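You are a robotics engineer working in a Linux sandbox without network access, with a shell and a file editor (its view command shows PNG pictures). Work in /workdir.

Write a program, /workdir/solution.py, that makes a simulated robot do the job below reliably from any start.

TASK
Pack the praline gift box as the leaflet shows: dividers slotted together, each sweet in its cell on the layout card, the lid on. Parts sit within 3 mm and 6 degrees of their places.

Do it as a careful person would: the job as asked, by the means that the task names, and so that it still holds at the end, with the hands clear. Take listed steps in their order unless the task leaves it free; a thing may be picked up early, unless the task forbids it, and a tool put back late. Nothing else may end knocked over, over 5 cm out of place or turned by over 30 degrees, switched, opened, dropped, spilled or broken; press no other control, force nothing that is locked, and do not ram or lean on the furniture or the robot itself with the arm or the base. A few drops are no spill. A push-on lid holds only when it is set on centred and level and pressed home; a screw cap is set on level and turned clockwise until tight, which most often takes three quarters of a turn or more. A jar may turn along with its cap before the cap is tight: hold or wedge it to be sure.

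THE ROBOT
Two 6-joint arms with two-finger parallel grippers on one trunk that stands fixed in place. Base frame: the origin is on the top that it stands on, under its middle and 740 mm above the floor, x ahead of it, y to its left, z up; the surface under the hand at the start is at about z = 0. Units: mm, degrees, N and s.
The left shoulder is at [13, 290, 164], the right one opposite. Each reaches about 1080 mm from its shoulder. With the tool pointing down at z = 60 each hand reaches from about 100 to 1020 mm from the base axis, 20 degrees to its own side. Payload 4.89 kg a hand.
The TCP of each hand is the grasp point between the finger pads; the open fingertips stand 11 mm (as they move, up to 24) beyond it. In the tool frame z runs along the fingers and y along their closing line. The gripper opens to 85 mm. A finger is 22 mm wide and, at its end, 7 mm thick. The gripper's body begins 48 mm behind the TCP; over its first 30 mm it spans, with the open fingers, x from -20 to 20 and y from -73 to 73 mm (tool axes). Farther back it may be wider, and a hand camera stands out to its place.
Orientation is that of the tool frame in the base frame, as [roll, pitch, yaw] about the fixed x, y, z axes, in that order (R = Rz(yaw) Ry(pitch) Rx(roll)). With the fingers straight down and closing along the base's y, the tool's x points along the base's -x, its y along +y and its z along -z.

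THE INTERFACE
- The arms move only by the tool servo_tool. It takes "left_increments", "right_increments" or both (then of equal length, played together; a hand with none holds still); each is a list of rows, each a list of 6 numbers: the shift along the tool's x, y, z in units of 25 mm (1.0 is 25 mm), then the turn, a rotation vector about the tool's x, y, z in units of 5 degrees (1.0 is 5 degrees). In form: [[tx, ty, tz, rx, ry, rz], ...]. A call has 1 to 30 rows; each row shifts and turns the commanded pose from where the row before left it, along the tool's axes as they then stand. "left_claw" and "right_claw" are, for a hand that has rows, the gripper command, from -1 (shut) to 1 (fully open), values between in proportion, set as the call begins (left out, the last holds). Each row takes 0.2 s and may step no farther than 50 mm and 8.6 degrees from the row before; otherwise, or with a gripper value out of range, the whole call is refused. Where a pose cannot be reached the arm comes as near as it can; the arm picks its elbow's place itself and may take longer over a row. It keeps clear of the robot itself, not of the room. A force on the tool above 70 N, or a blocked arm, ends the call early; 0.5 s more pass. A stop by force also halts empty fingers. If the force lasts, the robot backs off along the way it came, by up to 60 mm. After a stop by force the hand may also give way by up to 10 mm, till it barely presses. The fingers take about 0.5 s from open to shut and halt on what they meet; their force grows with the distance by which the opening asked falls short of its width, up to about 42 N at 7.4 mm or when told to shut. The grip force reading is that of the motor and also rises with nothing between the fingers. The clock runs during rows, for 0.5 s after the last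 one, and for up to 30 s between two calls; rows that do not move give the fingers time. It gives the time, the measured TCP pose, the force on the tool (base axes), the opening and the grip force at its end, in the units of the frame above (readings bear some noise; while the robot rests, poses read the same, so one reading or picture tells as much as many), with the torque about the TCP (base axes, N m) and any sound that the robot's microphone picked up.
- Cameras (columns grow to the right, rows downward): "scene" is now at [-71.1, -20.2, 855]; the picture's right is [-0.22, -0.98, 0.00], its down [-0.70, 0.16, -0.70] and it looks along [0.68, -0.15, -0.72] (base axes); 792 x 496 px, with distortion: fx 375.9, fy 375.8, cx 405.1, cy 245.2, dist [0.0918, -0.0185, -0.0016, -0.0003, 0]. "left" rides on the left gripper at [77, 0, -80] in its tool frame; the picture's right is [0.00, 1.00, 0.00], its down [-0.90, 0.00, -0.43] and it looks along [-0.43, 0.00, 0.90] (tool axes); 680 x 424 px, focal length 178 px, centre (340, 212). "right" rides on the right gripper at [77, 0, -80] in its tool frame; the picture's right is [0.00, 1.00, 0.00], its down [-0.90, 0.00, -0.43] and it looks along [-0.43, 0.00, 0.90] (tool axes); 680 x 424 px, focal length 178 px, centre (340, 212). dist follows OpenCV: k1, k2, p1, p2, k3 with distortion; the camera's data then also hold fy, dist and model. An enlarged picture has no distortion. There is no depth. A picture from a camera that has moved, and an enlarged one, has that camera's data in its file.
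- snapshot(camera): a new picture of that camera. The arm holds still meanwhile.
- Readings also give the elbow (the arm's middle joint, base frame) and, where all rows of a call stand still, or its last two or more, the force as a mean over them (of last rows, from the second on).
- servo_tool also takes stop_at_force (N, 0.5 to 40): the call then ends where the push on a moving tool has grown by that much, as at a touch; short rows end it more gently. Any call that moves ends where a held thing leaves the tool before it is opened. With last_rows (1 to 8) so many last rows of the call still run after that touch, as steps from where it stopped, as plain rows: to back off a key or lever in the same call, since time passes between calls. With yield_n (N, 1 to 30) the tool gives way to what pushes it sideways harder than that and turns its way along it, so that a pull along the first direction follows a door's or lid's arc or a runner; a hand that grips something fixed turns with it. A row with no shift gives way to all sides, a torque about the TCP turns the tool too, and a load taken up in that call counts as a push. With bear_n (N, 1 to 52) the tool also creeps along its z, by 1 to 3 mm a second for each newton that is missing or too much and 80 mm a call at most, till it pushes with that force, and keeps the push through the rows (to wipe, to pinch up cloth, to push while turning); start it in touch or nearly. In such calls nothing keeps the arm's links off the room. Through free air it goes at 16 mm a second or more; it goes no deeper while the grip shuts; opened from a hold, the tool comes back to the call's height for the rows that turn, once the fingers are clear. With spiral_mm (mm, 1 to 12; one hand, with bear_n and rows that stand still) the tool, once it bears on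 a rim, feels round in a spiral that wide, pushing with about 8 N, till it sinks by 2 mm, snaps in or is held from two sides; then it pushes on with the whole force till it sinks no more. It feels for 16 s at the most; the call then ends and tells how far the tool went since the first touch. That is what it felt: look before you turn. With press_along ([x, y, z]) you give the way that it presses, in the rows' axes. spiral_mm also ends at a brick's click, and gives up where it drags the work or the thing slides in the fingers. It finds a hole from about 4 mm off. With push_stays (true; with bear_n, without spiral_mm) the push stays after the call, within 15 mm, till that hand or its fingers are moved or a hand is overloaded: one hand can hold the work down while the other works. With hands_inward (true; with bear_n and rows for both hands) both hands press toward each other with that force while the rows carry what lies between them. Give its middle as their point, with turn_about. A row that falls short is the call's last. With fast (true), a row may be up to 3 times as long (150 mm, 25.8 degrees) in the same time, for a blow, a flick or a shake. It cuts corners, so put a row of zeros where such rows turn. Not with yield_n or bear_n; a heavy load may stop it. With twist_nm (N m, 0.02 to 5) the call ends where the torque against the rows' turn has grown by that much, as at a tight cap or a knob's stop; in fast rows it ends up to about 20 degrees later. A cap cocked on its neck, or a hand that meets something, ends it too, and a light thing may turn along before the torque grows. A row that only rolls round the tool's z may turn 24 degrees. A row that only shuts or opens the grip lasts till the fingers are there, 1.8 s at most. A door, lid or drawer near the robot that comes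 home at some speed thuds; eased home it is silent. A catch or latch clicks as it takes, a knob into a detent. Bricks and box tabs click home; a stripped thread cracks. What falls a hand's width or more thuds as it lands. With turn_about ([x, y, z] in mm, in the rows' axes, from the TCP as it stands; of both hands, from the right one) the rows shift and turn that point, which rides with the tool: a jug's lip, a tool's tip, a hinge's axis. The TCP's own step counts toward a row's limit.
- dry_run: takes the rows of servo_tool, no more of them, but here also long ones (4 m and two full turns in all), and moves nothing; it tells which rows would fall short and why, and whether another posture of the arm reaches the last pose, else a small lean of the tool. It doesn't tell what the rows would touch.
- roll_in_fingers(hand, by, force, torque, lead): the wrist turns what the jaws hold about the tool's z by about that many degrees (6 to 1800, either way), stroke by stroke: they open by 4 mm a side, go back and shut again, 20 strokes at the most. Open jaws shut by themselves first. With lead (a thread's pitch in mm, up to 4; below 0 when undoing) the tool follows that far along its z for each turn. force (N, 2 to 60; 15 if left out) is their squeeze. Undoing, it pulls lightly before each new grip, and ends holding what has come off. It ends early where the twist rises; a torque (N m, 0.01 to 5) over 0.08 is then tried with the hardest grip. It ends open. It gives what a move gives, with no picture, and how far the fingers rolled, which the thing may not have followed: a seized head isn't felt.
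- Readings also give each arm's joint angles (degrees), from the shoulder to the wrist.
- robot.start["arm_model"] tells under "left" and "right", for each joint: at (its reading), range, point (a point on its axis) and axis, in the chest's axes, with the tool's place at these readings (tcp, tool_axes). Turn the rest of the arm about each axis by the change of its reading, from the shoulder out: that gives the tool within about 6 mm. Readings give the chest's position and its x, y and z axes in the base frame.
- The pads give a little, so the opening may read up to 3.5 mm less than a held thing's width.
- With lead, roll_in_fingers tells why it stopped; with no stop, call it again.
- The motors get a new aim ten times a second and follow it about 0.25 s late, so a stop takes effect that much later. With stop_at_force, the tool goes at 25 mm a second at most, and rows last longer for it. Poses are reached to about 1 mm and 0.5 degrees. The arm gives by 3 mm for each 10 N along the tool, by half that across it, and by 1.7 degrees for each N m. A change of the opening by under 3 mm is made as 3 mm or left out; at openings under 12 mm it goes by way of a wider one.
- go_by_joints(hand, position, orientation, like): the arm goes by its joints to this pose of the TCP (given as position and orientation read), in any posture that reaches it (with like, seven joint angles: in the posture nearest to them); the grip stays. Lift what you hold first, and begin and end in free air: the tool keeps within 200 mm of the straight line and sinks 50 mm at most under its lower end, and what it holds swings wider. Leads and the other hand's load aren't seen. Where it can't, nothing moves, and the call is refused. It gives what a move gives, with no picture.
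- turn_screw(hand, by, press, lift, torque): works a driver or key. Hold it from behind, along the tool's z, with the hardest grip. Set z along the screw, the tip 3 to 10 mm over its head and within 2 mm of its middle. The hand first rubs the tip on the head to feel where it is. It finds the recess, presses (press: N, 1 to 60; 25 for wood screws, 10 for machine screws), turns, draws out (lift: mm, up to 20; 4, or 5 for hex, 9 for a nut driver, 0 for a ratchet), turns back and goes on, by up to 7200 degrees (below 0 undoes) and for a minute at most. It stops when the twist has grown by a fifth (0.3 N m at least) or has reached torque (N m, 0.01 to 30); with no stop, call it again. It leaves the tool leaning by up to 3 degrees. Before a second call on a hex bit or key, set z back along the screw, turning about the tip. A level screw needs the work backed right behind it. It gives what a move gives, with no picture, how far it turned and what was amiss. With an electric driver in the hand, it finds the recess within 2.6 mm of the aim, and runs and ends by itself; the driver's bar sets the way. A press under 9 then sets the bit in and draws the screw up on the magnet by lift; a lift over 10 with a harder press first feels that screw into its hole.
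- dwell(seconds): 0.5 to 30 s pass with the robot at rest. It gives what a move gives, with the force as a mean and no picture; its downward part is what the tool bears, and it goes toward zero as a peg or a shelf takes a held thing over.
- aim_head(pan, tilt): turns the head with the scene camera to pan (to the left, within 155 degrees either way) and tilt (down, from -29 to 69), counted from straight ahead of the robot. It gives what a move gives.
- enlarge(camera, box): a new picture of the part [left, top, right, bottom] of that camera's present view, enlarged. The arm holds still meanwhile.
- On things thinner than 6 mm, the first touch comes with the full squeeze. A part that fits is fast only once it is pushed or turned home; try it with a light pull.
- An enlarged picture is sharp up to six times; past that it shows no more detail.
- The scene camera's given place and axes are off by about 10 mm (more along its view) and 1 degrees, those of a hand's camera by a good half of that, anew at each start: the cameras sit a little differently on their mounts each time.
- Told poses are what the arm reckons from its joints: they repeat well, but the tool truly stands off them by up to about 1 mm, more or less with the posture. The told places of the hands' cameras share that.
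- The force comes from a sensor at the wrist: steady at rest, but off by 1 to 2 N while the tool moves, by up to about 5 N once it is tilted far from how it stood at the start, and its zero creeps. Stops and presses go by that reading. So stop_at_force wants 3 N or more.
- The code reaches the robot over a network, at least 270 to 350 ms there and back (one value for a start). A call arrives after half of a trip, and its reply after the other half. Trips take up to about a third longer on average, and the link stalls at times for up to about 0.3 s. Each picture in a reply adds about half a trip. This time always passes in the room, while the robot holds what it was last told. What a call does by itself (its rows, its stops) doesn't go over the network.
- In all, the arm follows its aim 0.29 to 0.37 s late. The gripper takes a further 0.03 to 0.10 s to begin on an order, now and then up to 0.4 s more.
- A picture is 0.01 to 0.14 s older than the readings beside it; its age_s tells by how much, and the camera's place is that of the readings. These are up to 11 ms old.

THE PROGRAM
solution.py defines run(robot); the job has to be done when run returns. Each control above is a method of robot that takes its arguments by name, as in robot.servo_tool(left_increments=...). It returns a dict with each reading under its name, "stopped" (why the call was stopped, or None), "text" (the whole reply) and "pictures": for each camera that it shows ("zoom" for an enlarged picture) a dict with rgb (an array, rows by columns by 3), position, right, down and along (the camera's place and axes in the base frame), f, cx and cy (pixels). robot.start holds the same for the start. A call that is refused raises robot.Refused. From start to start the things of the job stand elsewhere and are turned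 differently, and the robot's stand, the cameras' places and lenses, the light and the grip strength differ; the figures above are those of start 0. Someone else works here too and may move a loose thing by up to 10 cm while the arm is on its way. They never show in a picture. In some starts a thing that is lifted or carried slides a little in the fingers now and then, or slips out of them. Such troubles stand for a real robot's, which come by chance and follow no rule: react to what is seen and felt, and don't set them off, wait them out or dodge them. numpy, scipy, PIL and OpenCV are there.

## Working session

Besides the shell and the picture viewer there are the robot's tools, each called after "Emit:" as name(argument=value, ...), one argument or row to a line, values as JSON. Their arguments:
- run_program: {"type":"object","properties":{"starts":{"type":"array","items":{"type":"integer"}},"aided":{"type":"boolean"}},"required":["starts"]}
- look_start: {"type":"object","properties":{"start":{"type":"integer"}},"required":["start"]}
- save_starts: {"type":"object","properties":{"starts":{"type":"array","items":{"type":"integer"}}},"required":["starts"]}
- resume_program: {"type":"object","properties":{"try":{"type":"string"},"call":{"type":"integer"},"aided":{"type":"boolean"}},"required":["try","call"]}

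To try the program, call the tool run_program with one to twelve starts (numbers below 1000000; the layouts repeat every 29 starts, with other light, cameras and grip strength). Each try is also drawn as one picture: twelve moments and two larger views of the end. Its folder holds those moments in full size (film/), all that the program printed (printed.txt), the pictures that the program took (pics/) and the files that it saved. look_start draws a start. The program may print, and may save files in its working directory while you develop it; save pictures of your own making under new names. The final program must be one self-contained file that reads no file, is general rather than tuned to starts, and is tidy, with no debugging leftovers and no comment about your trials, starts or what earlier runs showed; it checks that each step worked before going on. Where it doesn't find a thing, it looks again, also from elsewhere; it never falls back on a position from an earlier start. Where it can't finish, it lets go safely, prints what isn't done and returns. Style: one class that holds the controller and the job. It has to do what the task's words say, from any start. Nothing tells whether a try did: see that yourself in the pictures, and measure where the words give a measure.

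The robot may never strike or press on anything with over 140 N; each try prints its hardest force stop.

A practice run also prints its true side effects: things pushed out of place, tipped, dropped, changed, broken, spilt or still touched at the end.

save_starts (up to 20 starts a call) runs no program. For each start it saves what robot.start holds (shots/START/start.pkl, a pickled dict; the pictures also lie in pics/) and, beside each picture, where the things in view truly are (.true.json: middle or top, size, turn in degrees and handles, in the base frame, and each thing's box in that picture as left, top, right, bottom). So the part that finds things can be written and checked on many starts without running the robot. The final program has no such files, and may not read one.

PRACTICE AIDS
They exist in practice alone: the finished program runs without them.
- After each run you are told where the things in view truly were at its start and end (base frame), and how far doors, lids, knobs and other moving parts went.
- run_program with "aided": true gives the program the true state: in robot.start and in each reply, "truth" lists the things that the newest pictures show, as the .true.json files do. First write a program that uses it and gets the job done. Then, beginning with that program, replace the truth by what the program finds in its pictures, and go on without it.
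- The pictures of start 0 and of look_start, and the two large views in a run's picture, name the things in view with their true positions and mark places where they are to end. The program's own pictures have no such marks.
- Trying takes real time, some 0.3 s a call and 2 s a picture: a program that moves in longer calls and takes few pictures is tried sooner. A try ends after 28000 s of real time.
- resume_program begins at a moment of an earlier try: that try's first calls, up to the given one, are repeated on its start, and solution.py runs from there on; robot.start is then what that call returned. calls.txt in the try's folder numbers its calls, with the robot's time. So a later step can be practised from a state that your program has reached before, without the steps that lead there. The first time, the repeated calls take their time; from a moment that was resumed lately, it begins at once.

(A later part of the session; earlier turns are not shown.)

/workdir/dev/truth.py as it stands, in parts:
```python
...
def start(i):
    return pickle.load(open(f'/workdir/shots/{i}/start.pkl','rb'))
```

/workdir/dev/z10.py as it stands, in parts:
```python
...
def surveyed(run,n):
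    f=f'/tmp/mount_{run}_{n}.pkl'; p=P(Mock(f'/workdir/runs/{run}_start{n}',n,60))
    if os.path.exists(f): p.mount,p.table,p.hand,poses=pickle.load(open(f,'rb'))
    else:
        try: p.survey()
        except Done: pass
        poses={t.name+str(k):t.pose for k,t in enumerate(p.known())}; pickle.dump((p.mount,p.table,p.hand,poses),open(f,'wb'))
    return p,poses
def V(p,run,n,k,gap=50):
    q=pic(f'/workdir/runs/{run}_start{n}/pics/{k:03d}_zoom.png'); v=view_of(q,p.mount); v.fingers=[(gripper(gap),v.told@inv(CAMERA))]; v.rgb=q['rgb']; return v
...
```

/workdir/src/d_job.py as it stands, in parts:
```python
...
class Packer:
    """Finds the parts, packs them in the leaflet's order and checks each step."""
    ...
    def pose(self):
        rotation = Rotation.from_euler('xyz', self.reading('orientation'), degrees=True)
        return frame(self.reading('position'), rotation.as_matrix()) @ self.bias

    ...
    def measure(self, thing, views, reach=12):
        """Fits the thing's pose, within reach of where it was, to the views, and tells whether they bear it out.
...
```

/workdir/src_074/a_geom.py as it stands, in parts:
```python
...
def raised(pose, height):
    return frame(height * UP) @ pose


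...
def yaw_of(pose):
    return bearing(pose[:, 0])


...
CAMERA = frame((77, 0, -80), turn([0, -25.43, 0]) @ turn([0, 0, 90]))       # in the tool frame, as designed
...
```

```bash
cd /workdir; cat src/c_models.py; cat src/z_dev.py
```

```text
# ---------------------------------------------------------------- the things of the job

MARBLE, PAPER, CREAM, SHADED = (.53, .51, .49), (.53, .54, .56), (.73, .68, .59), (.52, .48, .41)
TAN, ORANGE, GOLD, FOIL = (.65, .57, .45), (.58, .34, .2), (.68, .55, .27), (.44, .33, .09)
WINE, SLATE, BROWN, DARK = (.26, .14, .19), (.23, .23, .24), (.37, .25, .18), (.18, .13, .11)
PINK, GREEN, BLUE, LETTERS = (.7, .36, .44), (.44, .53, .27), (.28, .34, .59), (.42, .42, .44)
INK = 0.72      # how bright a printed colour is against the real one

MAT_TOP, BOARD_TOP, RACK_SLOT, RACK_TOP = 2, 3, 5, 12   # over the table
FLOOR, DIVIDER_TOP = 4, 24                              # over the box's foot
GUIDES, CROSSINGS = (18, -24), (-21, 21)                # where long and short dividers stand in the box
LID_HALF, LID_TOP = np.array([68.35, 65.35]), 33
LID_TRAIL = 130                                         # the less, the faster a pulled lid swings round
SHORT_MIDDLE, BAR_ROW = 13.5, -43.6
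CELLS = [(x, y) for y in (39, -3) for x in (-42, 0, 42)]
SHEET = frame(rotation=turn([60, 0, 0]))                # the leaflet and the card lean back
DISCS = [(x, y, 1) for y in (148, 87) for x in (-66.7, 0, 66.7)]
LAYOUT = {'dark praline': DARK, 'white praline': CREAM, 'raspberry praline': PINK,
          'pistachio praline': GREEN, 'foiled praline': GOLD, 'blueberry praline': BLUE}
DOME = [(11.3, 0), (13, 2), (13.5, 9), (13.5, 13), (12.8, 17), (11, 21), (8, 23.6), (3, 25)]
DRUM = [(12.2, 0), (13.5, 1.4), (13.5, 22.6), (12.2, 24)]


class Thing(Bag):
    __eq__ = object.__eq__


def thing_of(name, parts, ground, period, step, foot=0, margin=6, trim=(), marks=(), sure=0.72, key=None,
             standpoints=(0,), leans=range(-20, 21, 10), soft=False, domed=False, twins=(), **more):
    """A thing not yet found, which looks alike every period degrees and is searched for on a grid of this step.

    The edges of its parts are measured; its trim has no sharp shape and only helps to recognise it.
    Its key parts tell which way round it stands. Its twins are the shifts and turns that leave most edges in place.
    """
    looks = [*parts, *trim]
    rims = [np.linspace(start, end, int(norm(end - start) / 10) + 2)
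            for part in looks for start, end in part.edges if norm(end - start) > 15]
    body = np.vstack([*rims, skin(looks, ground, 0, 120)[0]])
    return Thing(name=name, parts=parts, looks=looks, key=key, ground=ground, period=period, step=step, foot=foot,
                 marks=np.vstack([marks_of(looks, ground, margin), *marks]), sure=sure, pose=None, fallen=False,
                 tries=0, standpoints=standpoints, leans=leans, soft=soft, domed=domed, patches=surface(looks),
                 core=surface(parts[:1] if soft else parts).points, twins=[np.eye(4), *twins],
                 body=body, radius=norm(body[:, :2], axis=1).max(), height=body[:, 2].max(), **more)


def grips_of(thing):
    """The ways to hold a thing, as rows of x, height, yaw and lean, and as tool poses in its frame."""
    options = np.array([(*grip, lean) for grip in thing.grips for lean in thing.leans])
    return options, np.array([hold(x, 0, *more) for x, *more in options])


def edge_grip(thing, along=0, aside=0, yaw=0):
    """The tool pose with the fingertips beside the long edges of a divider that lies flat, level with its underside."""
    downward = frame(rotation=turn([90 * np.sign(thing.pose[2, 1]), 0, 0]))
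    return thing.pose @ frame(thing.patches.middle + (along, 0, aside)) @ downward @ flat(0, 0, 1 - FINGERTIP, yaw)


def closing_axes(thing):
    """The directions in a thing's frame along which the fingers may squeeze it, each with its width that way."""
    across = [(turn([0, 0, yaw])[:, 1], thing.width) for yaw in sorted({yaw for _, _, yaw in thing.grips})]
    return across + [(side * UP, np.ptp(thing.core[:, 2])) for side in (-1, 1) if thing.soft and not thing.domed]


def bite(thing, in_hand, margin=0):
    """The share of a thing that lies between the pads, and by how much it is narrower there than at its widest."""
    x, y, z = apply(in_hand, thing.core).T
    between = (abs(x) < PAD_HALF_WIDTH - margin) & (z < FINGERTIP - margin)
    return Bag(share=between.mean(), narrowing=np.ptp(y) - (np.ptp(y[between]) if between.any() else 0))


def pinched_width(thing, in_hand, width):
    """The width at which the pads meet a thing; off its widest that is unsure, and is taken on the narrow side."""
    narrowing = bite(thing, in_hand).narrowing
    return width - narrowing - min(narrowing, 1)


def stances(thing, in_hand):
    """Tool poses in which the held thing stands on the origin, ranked by how much is left to do to get it upright.

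    A divider that is upside down is stood aslant, so that it falls flat.
    """
    axis = in_hand[:3, 2 if abs(in_hand[1, 2]) < 0.7 else 0]
    found = []
    for lean in wrap(bearing([-axis[2], axis[0]]) + np.arange(0, 360, 90)):
        tool = hold(0, 0, 0, 0, np.clip(lean, *LEANS))
        x, y, z = (tool @ in_hand)[2, :3]
        rank, askew = 1 - z + 0.5 * abs(y), abs(lean - np.clip(lean, *LEANS))
        if not thing.soft and z < -0.5:
            tool = frame(rotation=turn([25, 0, 0])) @ tool
        points = apply(tool @ in_hand, thing.core)
        if askew <= 15 and (abs(x) < 0.5 or thing.radius < 20 or thing.soft and askew == 0):
            foot = np.r_[points[:, :2].mean(0), points[:, 2].min()]
            found.append(Bag(rank=rank + askew / 100, tool=frame(-foot) @ tool))
    return sorted(found, key=lambda stance: stance.rank)


def rounded(length, width, top, radius, colour):
    corners = [(sx * (length / 2 - radius + radius * inset * np.cos(a)),
                sy * (width / 2 - radius + radius * inset * np.sin(a)), z)
               for sx, sy, a in product((-1, 1), (-1, 1), np.radians([0, 45, 90]))
               for inset, rise in ((0.1, 0), (0.7, 0.3 * radius), (1, radius)) for z in (rise, top - rise)]
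    return solid(corners, colour)


def bead(colour):
    return lathe([(4.9, 23.5), (4.8, 24.4), (4, 25.4), (2.2, 26)], colour, 10)


def ring(radius, top, colour, inner_colour):
    return [lathe([(r, top - 0.6), (r, top + 0.01 * k)], tint, 16)
            for k, (r, tint) in enumerate([(radius, colour), (radius - 1.5, inner_colour)])]


def the_mat():
    parts = [slab(219, 198, MAT_TOP - 0.1, ORANGE), slab(199, 178, MAT_TOP, TAN)]
    return thing_of('mat', parts, MARBLE, 180, 5, margin=12, sure=0.5)


def the_box():
    parts = [slab(138, 132, FLOOR - 0.1, WINE), slab(127, 121, FLOOR, SHADED, 2)]
    guides = []
    for side in (-1, 1):
        parts += [block((-65, 65), (59 * side, 62 * side), (2, 18), CREAM),
                  block((62 * side, 65 * side), (-60, 60), (2, 18), CREAM)]
        guides += [block((58 * side, 63 * side), (y + 1.4 * k, y + 4.4 * k), (2, 17), GOLD)
                   for y in GUIDES for k in (-1, 1)]
    return thing_of('box', parts + guides, TAN, 180, 3, MAT_TOP, sure=0.5, key=guides, standpoints=(-45, 45),
                    rim=np.array([63.5, 60.5, 18]))


def the_rack():
    return thing_of('rack', [slab(145, 170, RACK_TOP, SLATE)], MARBLE, 180, 5, margin=12)


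def the_board():
    return thing_of('board', [slab(170, 200, BOARD_TOP, TAN)], MARBLE, 180, 5)


def divider(long, place):
    """Long dividers have their notches up, short ones down and towards one end."""
    half, notches = (61.5, CROSSINGS) if long else (45, [y - SHORT_MIDDLE for y in GUIDES[::-1]])
    back, middle, bevel, mouth = (0, 10, 18, 20) if long else (20, 10, 2, 0)
    parts = [block((-half, half), (-1, 1), (back, middle), GOLD)]
    for start, end in zip([-half - 1.35, *notches], [*notches, half + 1.35]):
        teeth = [(x, y, z) for z, gap in (((back + middle) / 2, 1.35), (bevel, 1.35), (mouth, 2.45)) for y in (-1, 1)
                 for x in (start + (gap if start > -half else 1.35), end - (gap if end < half else 1.35))]
        parts.append(solid(teeth, GOLD))
    holes = [block((x - 1.35, x + 1.35), (-1.1, 1.1), (6, 10), DARK) for x in notches]
    grips = [0] if long else [np.mean(notches), np.mean(notches) + 42]
    tips = [(side * x, 0, 19) for side in (-1, 1) for x in half + np.linspace(-14, 14, 40)]
    return thing_of(('long' if long else 'short') + ' divider', parts, SLATE, 180, 1.5, RACK_SLOT, 5, (), tips, 0.55,
                    place=place, symmetry=180 if long else 360, key=None if long else holes, width=2,
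                    standpoints=(-75, 75), grips=[(x, 10, yaw) for x in grips for yaw in (0, 180)])


def sweet(name, parts, symmetry=None, width=27, grip_yaws=range(0, 360, 30), domed=False, twins=()):
    """A sweet; a round one has no symmetry angle."""
    return thing_of(name, parts, TAN, symmetry or 1, 2, BOARD_TOP, 8, sure=0.55, place=None, symmetry=symmetry,
                    width=width, soft=True, domed=domed, standpoints=(-45, 45), twins=twins,
                    grips=[(0, 10 if domed else 13, yaw) for yaw in grip_yaws])


def the_pralines():
    fluted = moved(flat(0, 0, 0, 18), [lathe(np.array(DOME) * [1.025, 1], PINK, 10)])
    return [sweet('raspberry praline', fluted, 36, domed=True, twins=[flat(0, 0, 0, 12), flat(0, 0, 0, -12)]),
            sweet('pistachio praline', [lathe(DRUM, GREEN), *ring(7.7, 24.5, DARK, GREEN)]),
            sweet('blueberry praline', [lathe(DRUM, BLUE, 8), bead(CREAM)], 45, 27, np.arange(22.5, 360, 45)),
            sweet('dark praline', [lathe(DOME, DARK), *ring(8.9, 23.8, BROWN, DARK)], domed=True),
            sweet('foiled praline', [lathe(DOME, FOIL)], domed=True),
            sweet('white praline', [rounded(23, 23, 23.8, 2.7, CREAM), bead(DARK)], 90, 23, range(0, 360, 90))]


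def the_bar():
    stripes = [part for x in range(-40, 41, 10)
               for part in moved(flat(x, 0, 0, -22), [slab(1.6, 15.6, 24.4, CREAM, 23)])]
    return sweet('marzipan bar', [rounded(99.6, 19.4, 23.8, 3.3, BROWN), *stripes], 180, 20.4, (0, 180),
                 twins=[frame((x, 0, 0)) for x in (-20, -10, 10, 20)])


def the_lid():
    parts = [slab(*2 * LID_HALF, LID_TOP, WINE), slab(137, 16, 33.15, GOLD), slab(16, 131, 33.15, GOLD)]
    bow = [rounded(68, 19, 50, 4, (.58, .45, .19))]
    return thing_of('lid', parts, MARBLE, 180, 4, margin=12, trim=bow, place=flat(0, 0, FLOOR), symmetry=180,
                    width=20, standpoints=(-60, 60), leans=range(-45, 46, 5), twins=[flat(0, 0, 0, 90)],
                    grips=[(x, 36, yaw) for x in (0, -13, 13, -25, 25) for yaw in (0, 180)])


def oblong(left, right, low, high):
    return list(product((left, right), (low, high)))


def sheet(name, width, height, title, prints):
    """A leaning sheet with its frame in the middle of its lower edge; its prints are convex outlines with colours."""
    patches = [solid([(x, y, z) for x, y in corners for z in (0, 0.1 + 0.01 * k)], INK * np.array(colour))
               for k, (corners, colour) in enumerate([(title, LETTERS), *prints])]
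    parts = [block((-width / 2, width / 2), (0, height), (-2, 0), PAPER), *patches[1:]]
    return thing_of(name, moved(SHEET, parts), MARBLE, 360, 6, 0, 0, moved(SHEET, patches[:1]), sure=0.55)


def the_leaflet():
    return sheet('leaflet', 421, 303, oblong(-197, 75, 277.5, 296.5), [
        ([(-157.5, 248.5), (-97, 237), (-111.5, 188), (-173, 201.5)], LETTERS),
        ([(-154.5, 244), (-102.5, 234), (-114.5, 193.5), (-167.5, 204.5)], CREAM),
        ([(109.5, 137.5), (154, 130), (151, 116.5), (106.5, 124.5)], DARK),
        ([(-153.5, 71.5), (-106, 62), (-106.5, 53.5), (-116.5, 20.5), (-164, 29), (-164.5, 37.5)], WINE),
        ([(-26.5, 87), (42.5, 74.5), (42, 63), (26, 12.5), (-42.5, 26.5), (-42, 37.5)], WINE),
        ([(-34, 65), (34.5, 52.5), (32.5, 46), (-36, 58.5)], GOLD),
        ([(4.5, 81), (12.5, 80), (-5, 20), (-12.5, 21.5)], GOLD),
        (oblong(99.5, 172, 12, 80.5), WINE),
        (oblong(131.5, 139.5, 12, 80.5), GOLD),
        (oblong(99.5, 172, 42, 50), GOLD)])


def the_card():
    rim = np.array([turn([0, 0, angle])[:2, 0] for angle in range(0, 360, 20)])
    discs = [(middle[:2] + 19 * rim, colour) for middle, colour in zip(DISCS, LAYOUT.values())]
    return sheet('layout card', 222, 203, oblong(-95, 95, 181, 193), [(oblong(-79.5, 79.5, 15, 42.5), BROWN), *discs])


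def gripper(gap):
    """What the fingers hide from the hand camera at this opening, in the tool frame."""
    tip, parts = FINGERTIP - 13 * (max(gap - 20, 0) / 65) ** 2, []
    for side in (-1, 1):
        pad, knuckle = side * (gap / 2 + np.array([-0.5, 9])), side * (gap / 2 + np.array([0, 17]))
        parts += [block((-12, 12), pad, (tip - 40, tip + 1), UNKNOWN),
                  solid([*product((-15, 15), knuckle, [tip - 8]), *product((-22, 22), (0, 75 * side), [-60])], UNKNOWN)]
    return parts


# ================================================================ dev harness
import pickle, resource, time, traceback
np.set_printoptions(precision=2, suppress=True, linewidth=200)
ALIAS = {'box': 'gift box', 'lid': 'ribboned lid', 'leaflet': 'praline leaflet'}
_fit = fit
LAST = {}


def fit(*a, **k):
    r = _fit(*a, **k); LAST['fit'] = r; LAST.setdefault('all', []).append(r); return r


_search = search


def search(*a, **k):
    r = _search(*a, **k); LAST['search'] = r[0]; return r


_anyhow = search_anyhow


def search_anyhow(v, th, c, r, *a):
    f = _anyhow(v, th, c, r, *a); LAST['dev'].say('anyhow', len(v), r, f'{f.likeness:.2f}', apply(f.pose, th.patches.middle).round()); return f


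class Spy:
    def __init__(s, robot, dev): s.r, s.d, s.start, s.Refused, s.n = robot, dev, robot.start, robot.Refused, 0
    def __getattr__(s, name):
        def call(**k):
            r = getattr(s.r, name)(**k); s.n += 1; s.clock = r.get('clock', 0) or getattr(s, 'clock', 0)
            s.d.note(r)
            if r.get('stopped') and 'as much as was asked' not in r['stopped']: s.d.say('STOP', r['stopped'])
            if name in ('snapshot', 'enlarge'):
                p = r['pictures']['zoom' if name == 'enlarge' else k['camera']]
                fr = [f.name for f in traceback.extract_stack()[:-1] if f.name not in ('look', 'picture', '<genexpr>', '<listcomp>')]
                s.d.log.append(dict(tag=fr[-1], stack=fr[-4:], n=s.n, pic=dict(p, rgb=None, png=cv2.imencode('.jpg', p['rgb'][..., ::-1], [1, 97, cv2.IMWRITE_JPEG_SAMPLING_FACTOR, cv2.IMWRITE_JPEG_SAMPLING_FACTOR_444])[1]), cam=k['camera'], hand=s.d.hand, pose=s.d.pose(), mount=s.d.mount, gap=s.d.reading('finger_gap'),
                                    truth=r.get('truth'), cur=s.d.cur, table=s.d.table, held=(s.d.held.in_hand if s.d.held else None), poses=[(t.name, t.pose.copy()) for t in s.d.known()], idx=[k for k, t in enumerate(s.d.dividers) if t is getattr(s.d, 'th', None)]))
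            return r
        return call


class Dev(Packer):
    def __init__(s, robot):
        s.log, s.truth, s.cur, s.lines = [], {}, '', []
        super().__init__(Spy(robot, s)); s.note(robot.start)
    def say(s, *a): s.lines.append(f'[{s.robot.n} #{len(s.log)}] ' + ' '.join(map(str, a)))
    def note(s, r):
        T = r.get('truth') or []
        for n in set(t['name'] for t in T): s.truth[n] = [t for t in T if t['name'] == n]
    def err(s, th, pose=None):
        pose = th.pose if pose is None else pose
        c = s.truth.get(ALIAS.get(th.name, th.name))
        if not c or pose is None: return ''
        def tp(t):
            P = flat(*t['centre'][:2], t['foot_top_z'][0], t['yaw'])
            return P @ frame((0, -t['size'][1] / 2, 0)) if th.height > 100 else P
        t = min(c, key=lambda t: norm(tp(t)[:2, 3] - pose[:2, 3])); e = offset(tp(t), pose); e[5] = wrap(e[5], getattr(th, 'symmetry', 360) or 1e-3)
        return f"err {e[[0, 1, 2, 5]].round(1)}" + (f" TILT {t['tilt']}" if t['tilt'] else '')
    def candidates(s, view, th, c, r, n):
        f = super().candidates(view, th, c, r, n); s.say('spot' if n > 3 else '  recog', th.name, '; '.join(f'{g.likeness:.2f}+{getattr(g, "worth", 0) - g.likeness:.2f} ' + s.err(th, g.pose) for g in f[:2 if n > 3 else 1])); return f
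    def measure(s, th, views, *a, **k):
        before = th.pose; LAST['all'] = []; ok = super().measure(th, views, *a, **k); f = max([r for r in LAST['all'] if len(r.outlines) == len(views)] or [LAST['fit']], key=lambda r: r.support)
        s.say('measure', th.name, len(views), ok, f'{f.support:.2f}', 'moved', offset(before, f.pose)[[0, 1, 2, 5]].round(1), s.err(th, f.pose), f'slant {slant(f.pose):.1f}' if len(views) > 1 else ''); return ok
    def face(s, th, *a):
        r = super().face(th, *a); s.say('face', th.name, np.array(r), s.err(th)); return r
    def calibrate(s):
        r = super().calibrate(); s.say('mount', offset(np.eye(4), s.mount), 'table', round(s.table, 2)); return r
    def plan_slide(s):
        a, b, p = super().plan_slide(); s.say('NOTE slide', (b - a)[:2, 3].round(), 'swing', round(yaw_of(p) - yaw_of(s.lid.pose))); return a, b, p
    def find_fallen(s, th):
        v = super().find_fallen(th); s.say('NOTE found' if v else 'NOTE NOT FOUND', s.where(th), s.true(th)); return v
    def where(s, th): return f"{apply(inv(s.box.pose) @ th.pose, th.patches.middle).round()} slant {slant(th.pose):.0f}"
    def true(s, th):
        c = s.truth.get(th.name); m = apply(th.pose, th.patches.middle)
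        if not c: return ''
        t = min(c, key=lambda t: norm(m - t['centre'])); return f"(true {t['tilt']} off {norm(m - t['centre']):.1f})"
    def plan_rescue(s, th):
        p = super().plan_rescue(th)
        s.say('NOTE rescue', *([] if not p else [f"lean {bearing([-p.tool[2, 2], p.tool[2, 0]]):.0f} open {p.opening:.0f} w {p.width:.1f} bite {bite(th, p.in_hand).share:.2f} worth {p.worth:.0f}"])); return p
    def take_by_edges(s, th): s.say('NOTE edges'); return super().take_by_edges(th)
    def plan_push(s, th, h, d):
        p = super().plan_push(th, h, d); s.say('NOTE push', d, None if not p else p.stroke[:2].round()); return p
    def topple(s, th): s.say('NOTE topple', th.in_hand[:3, 3].round(1)); return super().topple(th)
    def take_from_cell(s, th): s.say('NOTE cell'); return super().take_from_cell(th)
    def drag(s, a, b, f): s.say('NOTE drag', (b - a)[:2, 3].round()); return super().drag(a, b, f)
    def resting_place(s, th):
        T = super().resting_place(th)
        s.say('NOTE rest', *([] if T is None else [apply(inv(s.box.pose) @ T @ th.in_hand, th.patches.middle).round(), f"slant {slant(T @ th.in_hand):.0f} lean {bearing([-T[2, 2], T[2, 0]]):.0f}"])); return T
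    def grip(s, gap):
        g0 = s.reading('finger_gap'); super().grip(gap)
        if gap < g0 and (gap < 1 or s.reading('grip_force') > 0.25): s.say('gap', round(gap, 1), '->', s.reading('finger_gap'), s.reading('grip_force'))
    def lower(s, depth, *a):
        d = super().lower(depth, *a); s.say('lower', round(depth, 1), '->', round(d, 1), s.reading('force')); return d
    def measure_held(s, view):
        th = s.held; b = th.in_hand; e0 = s.err(th, s.pose() @ b); super().measure_held(view); f = LAST['fit']
        d = f.pose @ b; d = np.r_[apply(inv(s.pose()), d[:3, 3]) - b[:3, 3], offset(s.pose(), f.pose)[3:]]
        s.say('inhand', s.reading('finger_gap'), s.reading('grip_force'), f'{f.support:.2f} slid', d.round(1), s.err(th, s.pose() @ th.in_hand))
    def set_down(s, th, goal, *a):
        s.say('set_down off', offset(goal, s.pose() @ th.in_hand).round(1)); return super().set_down(th, goal, *a)
    def in_place(s, th):
        r = super().in_place(th); e = offset(s.goal(th), th.pose)[[0, 1, 2, 5]]; pass
        if norm(e[:2]) < 30: s.say('IN PLACE', th.name, r, e.round(1))
        return r
    def follow(s, poses, *a, **k):
        r = super().follow(poses, *a, **k)
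        if r == 'the arm fell short': s.say('SHORT', offset(poses[-1], s.pose()).round(), s.reading('joint angles'), s.state['text'][:300].replace('\n', ' '))
        return r
    def let_go(s):
        e = traceback.format_exc().strip().split('\n')[-1]
        if 'NoneType: None' not in e: s.say('LET GO', e)
        super().let_go()
    def work_on(s, th):
        if getattr(s, 'th', None) is not th: s.cur = th.name; s.th = th; s.say('=====', th.name)
        super().work_on(th)


def verdict(T):
    L = [(0, 18, 0, 180), (0, -24, 0, 180)]; S = [(-21, 13.5, 90, 360), (21, 13.5, 90, 360)]
    P = {'long divider': L, 'short divider': S, 'dark praline': [(-42, 39)], 'white praline': [(0, 39, 0, 90)], 'raspberry praline': [(42, 39)], 'pistachio praline': [(-42, -3)],
         'foiled praline': [(0, -3)], 'blueberry praline': [(42, -3, 0, 45)], 'marzipan bar': [(0, -43.6, 0, 180)], 'ribboned lid': [(0, 0, 0, 180)]}
    b = T['gift box'][0]; B = inv(flat(*b['centre'][:2], 0, b['yaw'])); out = []
    for name, o in P.items():
        for t in T.get(name, []):
            u = apply(B, np.array(t['centre'], float))[:2]; q = min(o, key=lambda q: norm(u - q[:2]))
            out.append((norm(u - q[:2]), abs(wrap(t['yaw'] - b['yaw'] - q[2], q[3])) if len(q) > 2 else 0, name))
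    w, r = max(out), max(out, key=lambda o: o[1]); print('VERDICT', len(out), 'worst %.1f mm (%s), %.0f deg (%s)' % (w[0], w[2], r[1], r[2]))


def run(robot):
    d = LAST['dev'] = Dev(robot); t0 = time.time()
    try: d.run()
    finally:
        if 'gift box' in d.truth: verdict(d.truth)
        open('trace.txt', 'w').write('\n'.join(d.lines) + '\n')
        pickle.dump(d.log, open('log.pkl', 'wb')); print('calls', d.robot.n, 'pics', len(d.log), 'cpu', round(time.process_time()), 'wall', round(time.time() - t0), 'MB', resource.getrusage(0).ru_maxrss >> 10)
```

```bash
cd /workdir; cat dev/z15.py; echo ------; cat dev/z10.py; echo -----; cat dev/z21.py; echo -----; cat build.sh; ls dev/res*.py; ls runs/076_start251 | head; cat runs/076_start251/printed.txt
```

```text
from z10 import *
p,poses=surveyed('074',248)
order=[p.mat,p.board,p.rack,p.box,p.leaflet,p.card,*p.to_pack]
for t in order:
    k=[k for k in poses if k.rstrip('0123456789')==t.name][0]; t.pose=poses.pop(k)
for t,c in zip([[q for q in p.pralines if q.name==n][0] for n in LAYOUT],CELLS): t.place=flat(*c,FLOOR)
for t in p.to_pack[:-1]: t.pose=p.box.pose@t.place
q=Packer(Bag(start=start(248%29))); pool=[p.mat,p.box,p.rack,p.leaflet,p.card,*p.dividers,*[[t for t in p.pralines if t.name==u.name][0] for u in q.pralines],p.bar,p.lid,p.board]
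S=dict(hand=p.hand,mount=p.mount.tolist(),table=float(p.table),poses=[t.pose.tolist() for t in pool],packed=list(range(5,15)),held=None,in_hand=None)
s=open('res.py').read(); open('res248.py','w').write('\nS='+repr(S)+s[s.index('\nclass Dev'):])
------
exec(open('replay.py').read().split("if __name__")[0])
import os
def surveyed(run,n):
    f=f'/tmp/mount_{run}_{n}.pkl'; p=P(Mock(f'/workdir/runs/{run}_start{n}',n,60))
    if os.path.exists(f): p.mount,p.table,p.hand,poses=pickle.load(open(f,'rb'))
    else:
        try: p.survey()
        except Done: pass
        poses={t.name+str(k):t.pose for k,t in enumerate(p.known())}; pickle.dump((p.mount,p.table,p.hand,poses),open(f,'wb'))
    return p,poses
def V(p,run,n,k,gap=50):
    q=pic(f'/workdir/runs/{run}_start{n}/pics/{k:03d}_zoom.png'); v=view_of(q,p.mount); v.fingers=[(gripper(gap),v.told@inv(CAMERA))]; v.rgb=q['rgb']; return v
if __name__=='__main__':
    p,poses=surveyed('074',248)
    for k,P_ in poses.items(): print(k,P_[:3,3],round(yaw_of(P_),1))
    bar=p.bar; true=flat(634,585,p.table+3,141); vs=[V(p,'074',248,k) for k in (373,375)]
    for dx in (-10,0,10):
        for v in vs:
            f=fit([v],bar.parts,true@frame((dx,0,0)),np.array([X,Y,YAW]),(3,3,3),(),bar.ground); print(dx,offset(true,f.pose),round(f.support,2),len(f.outlines[0].points))
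        f=triangulate(vs,bar.parts,true@frame((dx,0,0)),np.array([X,Y,YAW,Z]),spans_of(bar,12),(),bar.ground); print(' tri',offset(true,f.pose),round(f.support,2))
    ims=[]
    for dx in (0,10,-10):
        f=fit([vs[0]],bar.parts,true@frame((dx,0,0)),np.array([X,Y,YAW]),(3,3,3),(),bar.ground); ims.append(draw(vs[0],f.outlines,f.pose)[150:,280:480])
    cv2.imwrite('a.png',cv2.resize(np.hstack(ims)[...,::-1],None,fx=2.4,fy=2.4,interpolation=cv2.INTER_CUBIC))
-----
from off import *
import re
part=int(sys.argv[1])
runs=[d.split('/')[-2] for d in sorted(glob.glob('/workdir/runs/0[5-7]*/log.pkl'))]
runs=[r for r in runs if int(r[:3]) in (52,53,54,69,71,72,73) and r!='052_start111']
out=[]
for run in runs[part::2]:
    L=load(run); tr=open(f'/workdir/runs/{run}/trace.txt').read().split('\n')
    for k,l in enumerate(L[:-1]):
        if l['tag']!='align' or 'divider' not in l['cur']: continue
        lows=[re.search(r'lower ([\d.]+) -> ([\d.-]+)',t) for t in tr if f' #{k+1}] lower' in t]
        if not lows or not any(f' #{k+1}] set_down' in t for t in tr): continue
        p,v,_=restore(run,k+1,L); th=p.held; T=v.told@inv(CAMERA); pose=T@th.in_hand
        others=[(t.looks,t.pose) for t in p.known(th)]
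        e=outline(v,th.parts,pose,others,CREAM,.5); half=61.5 if 'long' in th.name else 45
        s=np.sign(apply(inv(pose),v.pose[:3,3])[0]); res=[]
        e=match(e,1.5); m=misfit(e,pose); d=(misfit(e,pose@twist(.01*X))-m)/.01
        for z in (0,20):
            sel=(abs(e.points[:,0]-s*half)<.01)&(abs(e.points[:,2]-z)<.1)&(abs(d)>.3)&(e.weight>.3)
            res.append(np.median(-m[sel]/d[sel]) if sel.any() else np.nan)
        left=float(lows[0][1])-3-float(lows[0][2]); g=inv(th.in_hand)
        out.append((run,k,th.name,g[0,3],s,np.degrees(np.arcsin(g[0,2])),*res,left))
pickle.dump(out,open(f'/tmp/z21_{part}.pkl','wb'))
-----
#!/bin/bash
cd /workdir
cat src/a_geom.py src/b_vision.py src/b_fallen.py src/c_models.py src/d_job.py > solution.py
[ "$1" = dev ] && cat src/z_dev.py >> solution.py
[ -n "$2" ] && cat $2 >> solution.py
python3 -c "import ast;ast.parse(open('solution.py').read())" && wc -l solution.py
dev/res.py
dev/res170.py
dev/res179.py
dev/res2.py
dev/res248.py
calls.txt
film
film.png
pics
printed.txt
solution.py
Trying again: the short divider did not go all the way down.
Trying again: the fingers missed the short divider.
Trying again: stopped in row 3 (left hand): the held thing left the tool; the commanded pose is now the measured one.
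Trying again: stopped in row 3 (left hand): the held thing left the tool; the commanded pose is now the measured one.
Gave up: the short divider would not go into its place. Not packed: short divider, dark praline, white praline, raspberry praline, pistachio praline, foiled praline, blueberry praline, marzipan bar, lid.
```

```bash
cd /workdir; cut -c1-170 runs/076_start251/calls.txt | sed -n 150,275p
```

```text
150 304.9 s servo_tool
151 305.1 s enlarge
152 316.0 s servo_tool
153 316.3 s enlarge
154 317.6 s servo_tool
155 319.1 s servo_tool
156 320.6 s servo_tool
157 322.1 s servo_tool
158 323.6 s servo_tool
159 326.1 s servo_tool
160 327.8 s servo_tool
161 329.3 s servo_tool
162 331.0 s servo_tool
163 331.3 s enlarge
164 337.8 s servo_tool
165 339.3 s servo_tool
166 340.8 s servo_tool
167 342.4 s servo_tool
168 342.7 s enlarge
169 345.5 s servo_tool
170 345.8 s enlarge
171 352.6 s servo_tool
172 352.9 s enlarge
173 355.3 s servo_tool
174 355.6 s enlarge
175 358.5 s servo_tool
176 358.8 s enlarge
177 360.1 s servo_tool
178 361.6 s servo_tool
179 363.1 s servo_tool
180 365.3 s servo_tool
181 367.4 s servo_tool
182 368.9 s servo_tool
183 372.8 s servo_tool
184 373.1 s enlarge
185 374.5 s servo_tool
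186 376.0 s servo_tool
187 376.3 s enlarge
188 377.6 s servo_tool
189 379.1 s servo_tool
190 380.6 s servo_tool
191 380.9 s enlarge
192 386.0 s servo_tool
193 388.9 s servo_tool
194 390.8 s servo_tool
195 392.3 s servo_tool
196 392.6 s enlarge
197 394.0 s servo_tool
198 395.5 s servo_tool
199 395.8 s enlarge
200 401.4 s servo_tool
201 403.8 s servo_tool
202 405.7 s servo_tool
203 407.2 s servo_tool
204 407.5 s enlarge
205 408.9 s servo_tool
206 410.4 s servo_tool
207 411.9 s servo_tool
208 413.4 s servo_tool
209 413.7 s enlarge
210 419.4 s servo_tool
211 421.9 s servo_tool
212 423.9 s servo_tool
213 429.0 s servo_tool
214 433.3 s servo_tool
215 435.5 s servo_tool
216 436.9 s servo_tool
217 439.2 s servo_tool
218 439.5 s enlarge
219 441.4 s servo_tool
220 441.7 s enlarge
221 444.5 s servo_tool
222 444.8 s enlarge
223 447.1 s servo_tool
224 447.3 s enlarge
225 450.7 s servo_tool
226 451.0 s enlarge
227 454.0 s servo_tool
228 454.3 s enlarge
229 458.7 s servo_tool
230 459.0 s enlarge
231 463.6 s servo_tool
232 463.9 s enlarge
233 471.3 s servo_tool
234 471.6 s enlarge
235 472.9 s servo_tool
236 476.0 s servo_tool
237 479.1 s servo_tool
238 480.6 s servo_tool
239 482.9 s servo_tool
240 483.2 s enlarge
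241 485.5 s servo_tool
242 485.7 s enlarge
243 489.3 s servo_tool
244 489.6 s enlarge
245 495.9 s servo_tool
246 496.2 s enlarge
247 500.6 s servo_tool
248 500.9 s enlarge
249 506.2 s servo_tool
250 506.5 s enlarge
251 509.3 s servo_tool
252 509.6 s enlarge
253 517.2 s servo_tool
254 517.6 s enlarge
255 518.8 s servo_tool
256 522.0 s servo_tool
257 525.1 s servo_tool
258 526.6 s servo_tool
259 528.9 s servo_tool
260 529.1 s enlarge
261 532.8 s servo_tool
262 533.1 s enlarge
263 536.1 s servo_tool
264 536.4 s enlarge
265 540.3 s servo_tool
266 540.5 s enlarge
267 542.9 s servo_tool
268 543.1 s enlarge
269 546.7 s servo_tool
270 547.0 s enlarge
271 551.1 s servo_tool
272 551.4 s enlarge
273 559.3 s servo_tool
274 559.6 s enlarge
275 560.8 s servo_tool
```

```bash
cd /workdir; ls runs/076_start251/pics | grep png | tr '\n' ' ' | cut -c1-1600; echo; cut -c1-170 runs/076_start251/calls.txt | sed -n 1,150p | awk '{printf "%s:%s:%s ", $1,$2,substr($4,1,3)}'; echo; cat dev/res.py | cut -c1-400; cat dev/z1.py; cat dev/replay.py
```

```text
000_left.png 000_right.png 000_scene.png 006_left.png 007_right.png 009_scene.png 013_zoom.png 014_zoom.png 015_zoom.png 018_zoom.png 019_zoom.png 020_zoom.png 023_zoom.png 026_zoom.png 028_zoom.png 031_zoom.png 034_zoom.png 036_zoom.png 039_zoom.png 040_zoom.png 041_zoom.png 042_zoom.png 045_zoom.png 046_zoom.png 047_zoom.png 048_zoom.png 053_zoom.png 057_zoom.png 058_zoom.png 059_zoom.png 060_zoom.png 061_zoom.png 063_zoom.png 064_zoom.png 065_zoom.png 067_zoom.png 070_zoom.png 072_zoom.png 074_zoom.png 075_zoom.png 077_zoom.png 078_zoom.png 079_zoom.png 083_zoom.png 085_zoom.png 088_zoom.png 096_zoom.png 102_zoom.png 104_zoom.png 106_zoom.png 109_zoom.png 111_zoom.png 118_zoom.png 121_zoom.png 127_zoom.png 133_zoom.png 135_zoom.png 137_zoom.png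 139_zoom.png 142_zoom.png 152_zoom.png 159_zoom.png 161_zoom.png 163_zoom.png 165_zoom.png 167_zoom.png 170_zoom.png 172_zoom.png 174_zoom.png 178_zoom.png 180_zoom.png 182_zoom.png 193_zoom.png 199_zoom.png 201_zoom.png 203_zoom.png 205_zoom.png 208_zoom.png 216_zoom.png 220_zoom.png 224_zoom.png 229_zoom.png 233_zoom.png 238_zoom.png 243_zoom.png 253_zoom.png 255_zoom.png 258_zoom.png 260_zoom.png 262_zoom.png 264_zoom.png 266_zoom.png 268_zoom.png 271_zoom.png 277_zoom.png 279_zoom.png 281_zoom.png 283_zoom.png 286_zoom.png 288_zoom.png 290_zoom.png 292_zoom.png 299_zoom.png 301_zoom.png 303_zoom.png 305_zoom.png 307_zoom.png 309_zoom.png 311_zoom.png 314_zoom.png 324_zoom.png 326_zoom.png 328_zoom.png 330_zoom.png 332_zoom.png 334_zoom.png 337_zoom.png 339_zoom.png 341_zoom.png 351_zoom.png 353_zoom.png 355_zoom.png 357_zoom.p

1:1.7:ser 2:3.0:ser 3:6.5:ser 4:9.2:ser 5:9.5:sna 6:11.5:sna 7:14.2:sna 8:18.1:ser 9:22.5:ser 10:22.8:enl 11:24.1:enl 12:25.0:enl 13:30.2:ser 14:30.6:enl 15:33.7:enl 16:39.5:enl 17:42.8:ser 18:43.1:enl 19:46.6:ser 20:46.9:enl 21:49.0:ser 22:49.3:enl 23:52.2:ser 24:52.6:enl 25:57.7:ser 26:58.0:enl 27:61.1:ser 28:61.4:enl 29:84.8:ser 30:85.0:enl 31:87.0:enl 32:89.0:enl 33:91.5:enl 34:93.2:ser 35:93.5:enl 36:94.6:enl 37:95.8:enl 38:97.1:enl 39:104.4:ser 40:106.1:ser 41:106.4:enl 42:113.6:ser 43:114.9:ser 44:115.2:enl 45:116.2:enl 46:117.5:enl 47:118.5:enl 48:119.8:enl 49:121.0:enl 50:122.1:enl 51:123.9:enl 52:125.8:ser 53:126.1:enl 54:129.4:ser 55:129.7:enl 56:132.3:ser 57:132.6:enl 58:135.6:ser 59:135.9:enl 60:137.7:enl 61:139.4:enl 62:141.2:enl 63:142.8:enl 64:150.3:ser 65:152.0:ser 66:152.3:enl 67:154.2:ser 68:154.5:enl 69:160.8:ser 70:161.1:enl 71:162.4:ser 72:163.9:ser 73:166.0:ser 74:167.7:ser 75:169.2:ser 76:172.5:ser 77:172.8:enl 78:179.5:ser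 79:181.2:ser 80:182.7:ser 81:184.4:ser 82:184.7:enl 83:186.7:ser 84:187.0:enl 85:190.0:ser 86:190.3:enl 87:193.1:ser 88:193.4:enl 89:196.4:ser 90:196.7:enl 91:198.9:ser 92:201.0:ser 93:202.7:ser 94:204.2:ser 95:207.6:ser 96:207.8:enl 97:209.2:ser 98:210.7:ser 99:211.0:enl 100:212.4:ser 101:213.9:ser 102:215.4:ser 103:216.9:ser 104:217.2:enl 105:223.8:ser 106:225.5:ser 107:227.0:ser 108:228.6:ser 109:228.9:enl 110:230.8:ser 111:231.1:enl 112:235.1:ser 113:235.3:enl 114:237.6:ser 115:237.9:enl 116:241.2:ser 117:241.5:enl 118:242.8:ser 119:244.3:ser 120:245.8:ser 121:247.3:ser 122:249.4:ser 123:251.1:ser 124:252.6:ser 125:256.8:ser 126:257.1:enl 127:262.3:ser 128:265.2:ser 129:267.4:ser 130:268.9:ser 131:270.6:ser 132:270.9:enl 133:273.7:ser 134:274.0:enl 135:277.5:ser 136:277.8:enl 137:280.8:ser 138:281.1:enl 139:284.7:ser 140:284.9:enl 141:287.1:ser 142:287.4:enl 143:290.8:ser 144:291.1:enl 145:293.4:ser 146:293.7:enl 147:300.9:ser 148:302.2:ser 149:302.5:enl 150:304.9:ser 

S={'hand': 'left', 'mount': [[0.9999619569527197, -0.004753809587444552, -0.00731340834999271, 3.040378136305301], [0.004809557217497947, 0.9999593701690493, 0.0076240521043433465, -3.084745437459943], [0.007276867915458969, -0.007658936318082888, 0.9999441923866637, 3.9927319059718167], [0.0, 0.0, 0.0, 1.0]], 'table': -0.03934500611598635, 'poses': [[[-0.7069611578004429, -0.7072523745887722, 0.0
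class Dev(Dev):
    def survey(s):
        pool=[s.mat,s.box,s.rack,s.leaflet,s.card,*s.to_pack,s.board]
        for t,P in zip(pool,S['poses']): t.pose=np.array(P)
        s.mount,s.table=np.array(S['mount']),S['table']; s.packed=[pool[i] for i in S['packed']]; s.skip=list(s.packed)
        s.pralines=[[q for q in s.pralines if q.name==n][0] for n in LAYOUT]
        for t,c in zip(s.pralines,CELLS): t.place=flat(*c,FLOOR)
        s.to_pack=[*s.dividers,*s.pralines,s.bar,s.lid]
        s.state=s.robot.dwell(seconds=0.5); s.hand=S['hand']; s.robot.start=dict(s.state,pictures=s.robot.r.snapshot(camera=s.hand)['pictures'])
        idle='left' if s.hand=='right' else 'right'; s.use(idle); s.idle_arm=upper_arm(idle,s.pose()); s.use(S['hand'])
        s.look(s.points([s.box]))
        if S['held'] is not None:
            t=s.held=pool[S['held']]; t.in_hand=np.array(S['in_hand']); t.home=t.pose; s.cur=t.name
            try: s.place(t)
            except Trouble as e: print(e); s.let_go()
from PIL import Image,ImageDraw
import glob,sys
ks=sys.argv[2].split(','); W=Image.new('RGB',(4*420,(len(ks)+3)//4*262))
for k,n in enumerate(ks):
    im=Image.open(f'/workdir/runs/{sys.argv[1]}/pics/{n}_zoom.png').convert('RGB'); im.thumbnail((420,262)); ImageDraw.Draw(im).text((3,3),n,(255,0,0)); W.paste(im,((k%4)*420,(k//4)*262))
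W.save('a.png')
import sys,json,re
exec(open('core.py').read()); exec(open('/workdir/src/d_job.py').read())
from PIL import Image
def pic(f):
    p=json.load(open(f[:-4]+'.json')); p['rgb']=np.array(Image.open(f).convert('RGB')); return p
class Done(Exception): pass
class Mock:
    Refused=KeyError
    def __init__(s,d,n,limit):
        s.fs=[f for f in sorted(glob.glob(d+'/pics/*.png'),key=lambda f:int(f.split('/')[-1].split('_')[0])) if '/000_' not in f]; s.limit=limit; s.k=0
        s.start=dict(start(n%29)); s.start['pictures']={c:pic(d+f'/pics/000_{c}.png') for c in('left','right','scene')}
        s.T={h:view_of(s.start['pictures'][h]).told@inv(CAMERA) for h in SIDES}; s.st=dict(s.start); s.upd(); s.start.update(s.st)
    def upd(s):
        for h in SIDES: s.st[h+'_position']=s.T[h][:3,3].tolist(); s.st[h+'_orientation']=Rotation.from_matrix(s.T[h][:3,:3]).as_euler('xyz',degrees=True).tolist()
        s.st['stopped']=None; s.st.pop('pictures',None); return dict(s.st)
    def servo_tool(s,**k):
        for h in SIDES:
            for r in k.get(h+'_increments',[]): s.T[h]=s.T[h]@twist(np.array(r)*ROW_UNITS)
            if h+'_claw' in k: s.st[h+'_finger_gap']=42.5*(k[h+'_claw']+1)
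        return s.upd()
    def nxt(s):
        s.k+=1
        if s.k>s.limit: raise Done
        s.f=s.fs[s.k-1]; return pic(s.f)
    def snapshot(s,camera): return {'pictures':{camera:s.nxt()}}
    def enlarge(s,camera,box):
        p=s.nxt(); e=offset(s.T[camera],view_of(p).told@inv(CAMERA)); print('  pic',s.f[-12:],'off',abs(e).max().round(1)); return {'pictures':{'zoom':p}}
class P(Packer):
    def follow(s,poses,gap=None,**k):
        s.aim=poses[-1]; s.robot.T[s.hand]=s.aim@inv(s.bias); s.state=s.robot.servo_tool(**({} if gap is None else {s.hand+'_claw':2*gap/85-1}))
    def face(s,t,*a):
        b=t.pose.copy(); r=super().face(t,*a); print('face',t.name,b[:3,3],round(yaw_of(b),1),r,'->',round(yaw_of(t.pose),1)); return r
    def shift(s,t,p):
        super().shift(t,p)
        if t is s.box: print('box',p[:3,3],round(yaw_of(p),1))
    def calibrate(s):
        r=super().calibrate(); print('cal',r,offset(np.eye(4),s.mount),s.box.pose[:3,3],yaw_of(s.box.pose)); return r
if __name__=='__main__':
    n=int(sys.argv[2]); p=P(Mock(f'/workdir/runs/{sys.argv[1]}_start{n}',n,int(sys.argv[3])))
    try: p.survey()
    except Done: pass
```

```bash
cd /workdir/dev; cat > z22.py <<'E'
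from z10 import *
p,poses=surveyed('076',251)
order=[p.mat,p.board,p.rack,p.box,p.leaflet,p.card,*p.to_pack]
for t in order:
    k=[k for k in poses if k.rstrip('0123456789')==t.name][0]; t.pose=poses.pop(k)
for t in p.dividers[:3]: t.pose=p.box.pose@t.place
v=V(p,'076',251,224,2); T=v.told@inv(CAMERA)
print(p.measure(p.box,[v],3),p.box.pose[:3,3],yaw_of(p.box.pose))
d=p.dividers[3]; ih=inv(T)@raised(p.box.pose@d.place,23); print(inv(ih))
q=Packer(Bag(start=start(251%29))); pool=[p.mat,p.box,p.rack,p.leaflet,p.card,*p.dividers,*[[t for t in p.pralines if t.name==u.name][0] for u in q.pralines],p.bar,p.lid,p.board]
S=dict(hand=p.hand,mount=p.mount.tolist(),table=float(p.table),poses=[t.pose.tolist() for t in pool],packed=[5,6,7],held=8,in_hand=ih.tolist())
s=open('res.py').read(); open('res251.py','w').write('\nS='+repr(S)+s[s.index('\nclass Dev'):].replace("if S['held'] is not None:","if S['held'] is not None:\n            s.asked_gap=0"))
E
python3 z22.py 2>&1 | tail -8; cd ..; cp -r src src_v5
```

```text
box [740.91 402.33   2.33] 135.0
True [740.91 402.33   2.33] 134.97588238543432
[[ 1.   -0.   -0.   24.58]
 [-0.   -1.   -0.   -0.26]
 [-0.    0.   -1.   34.49]
 [ 0.    0.    0.    1.  ]]
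```

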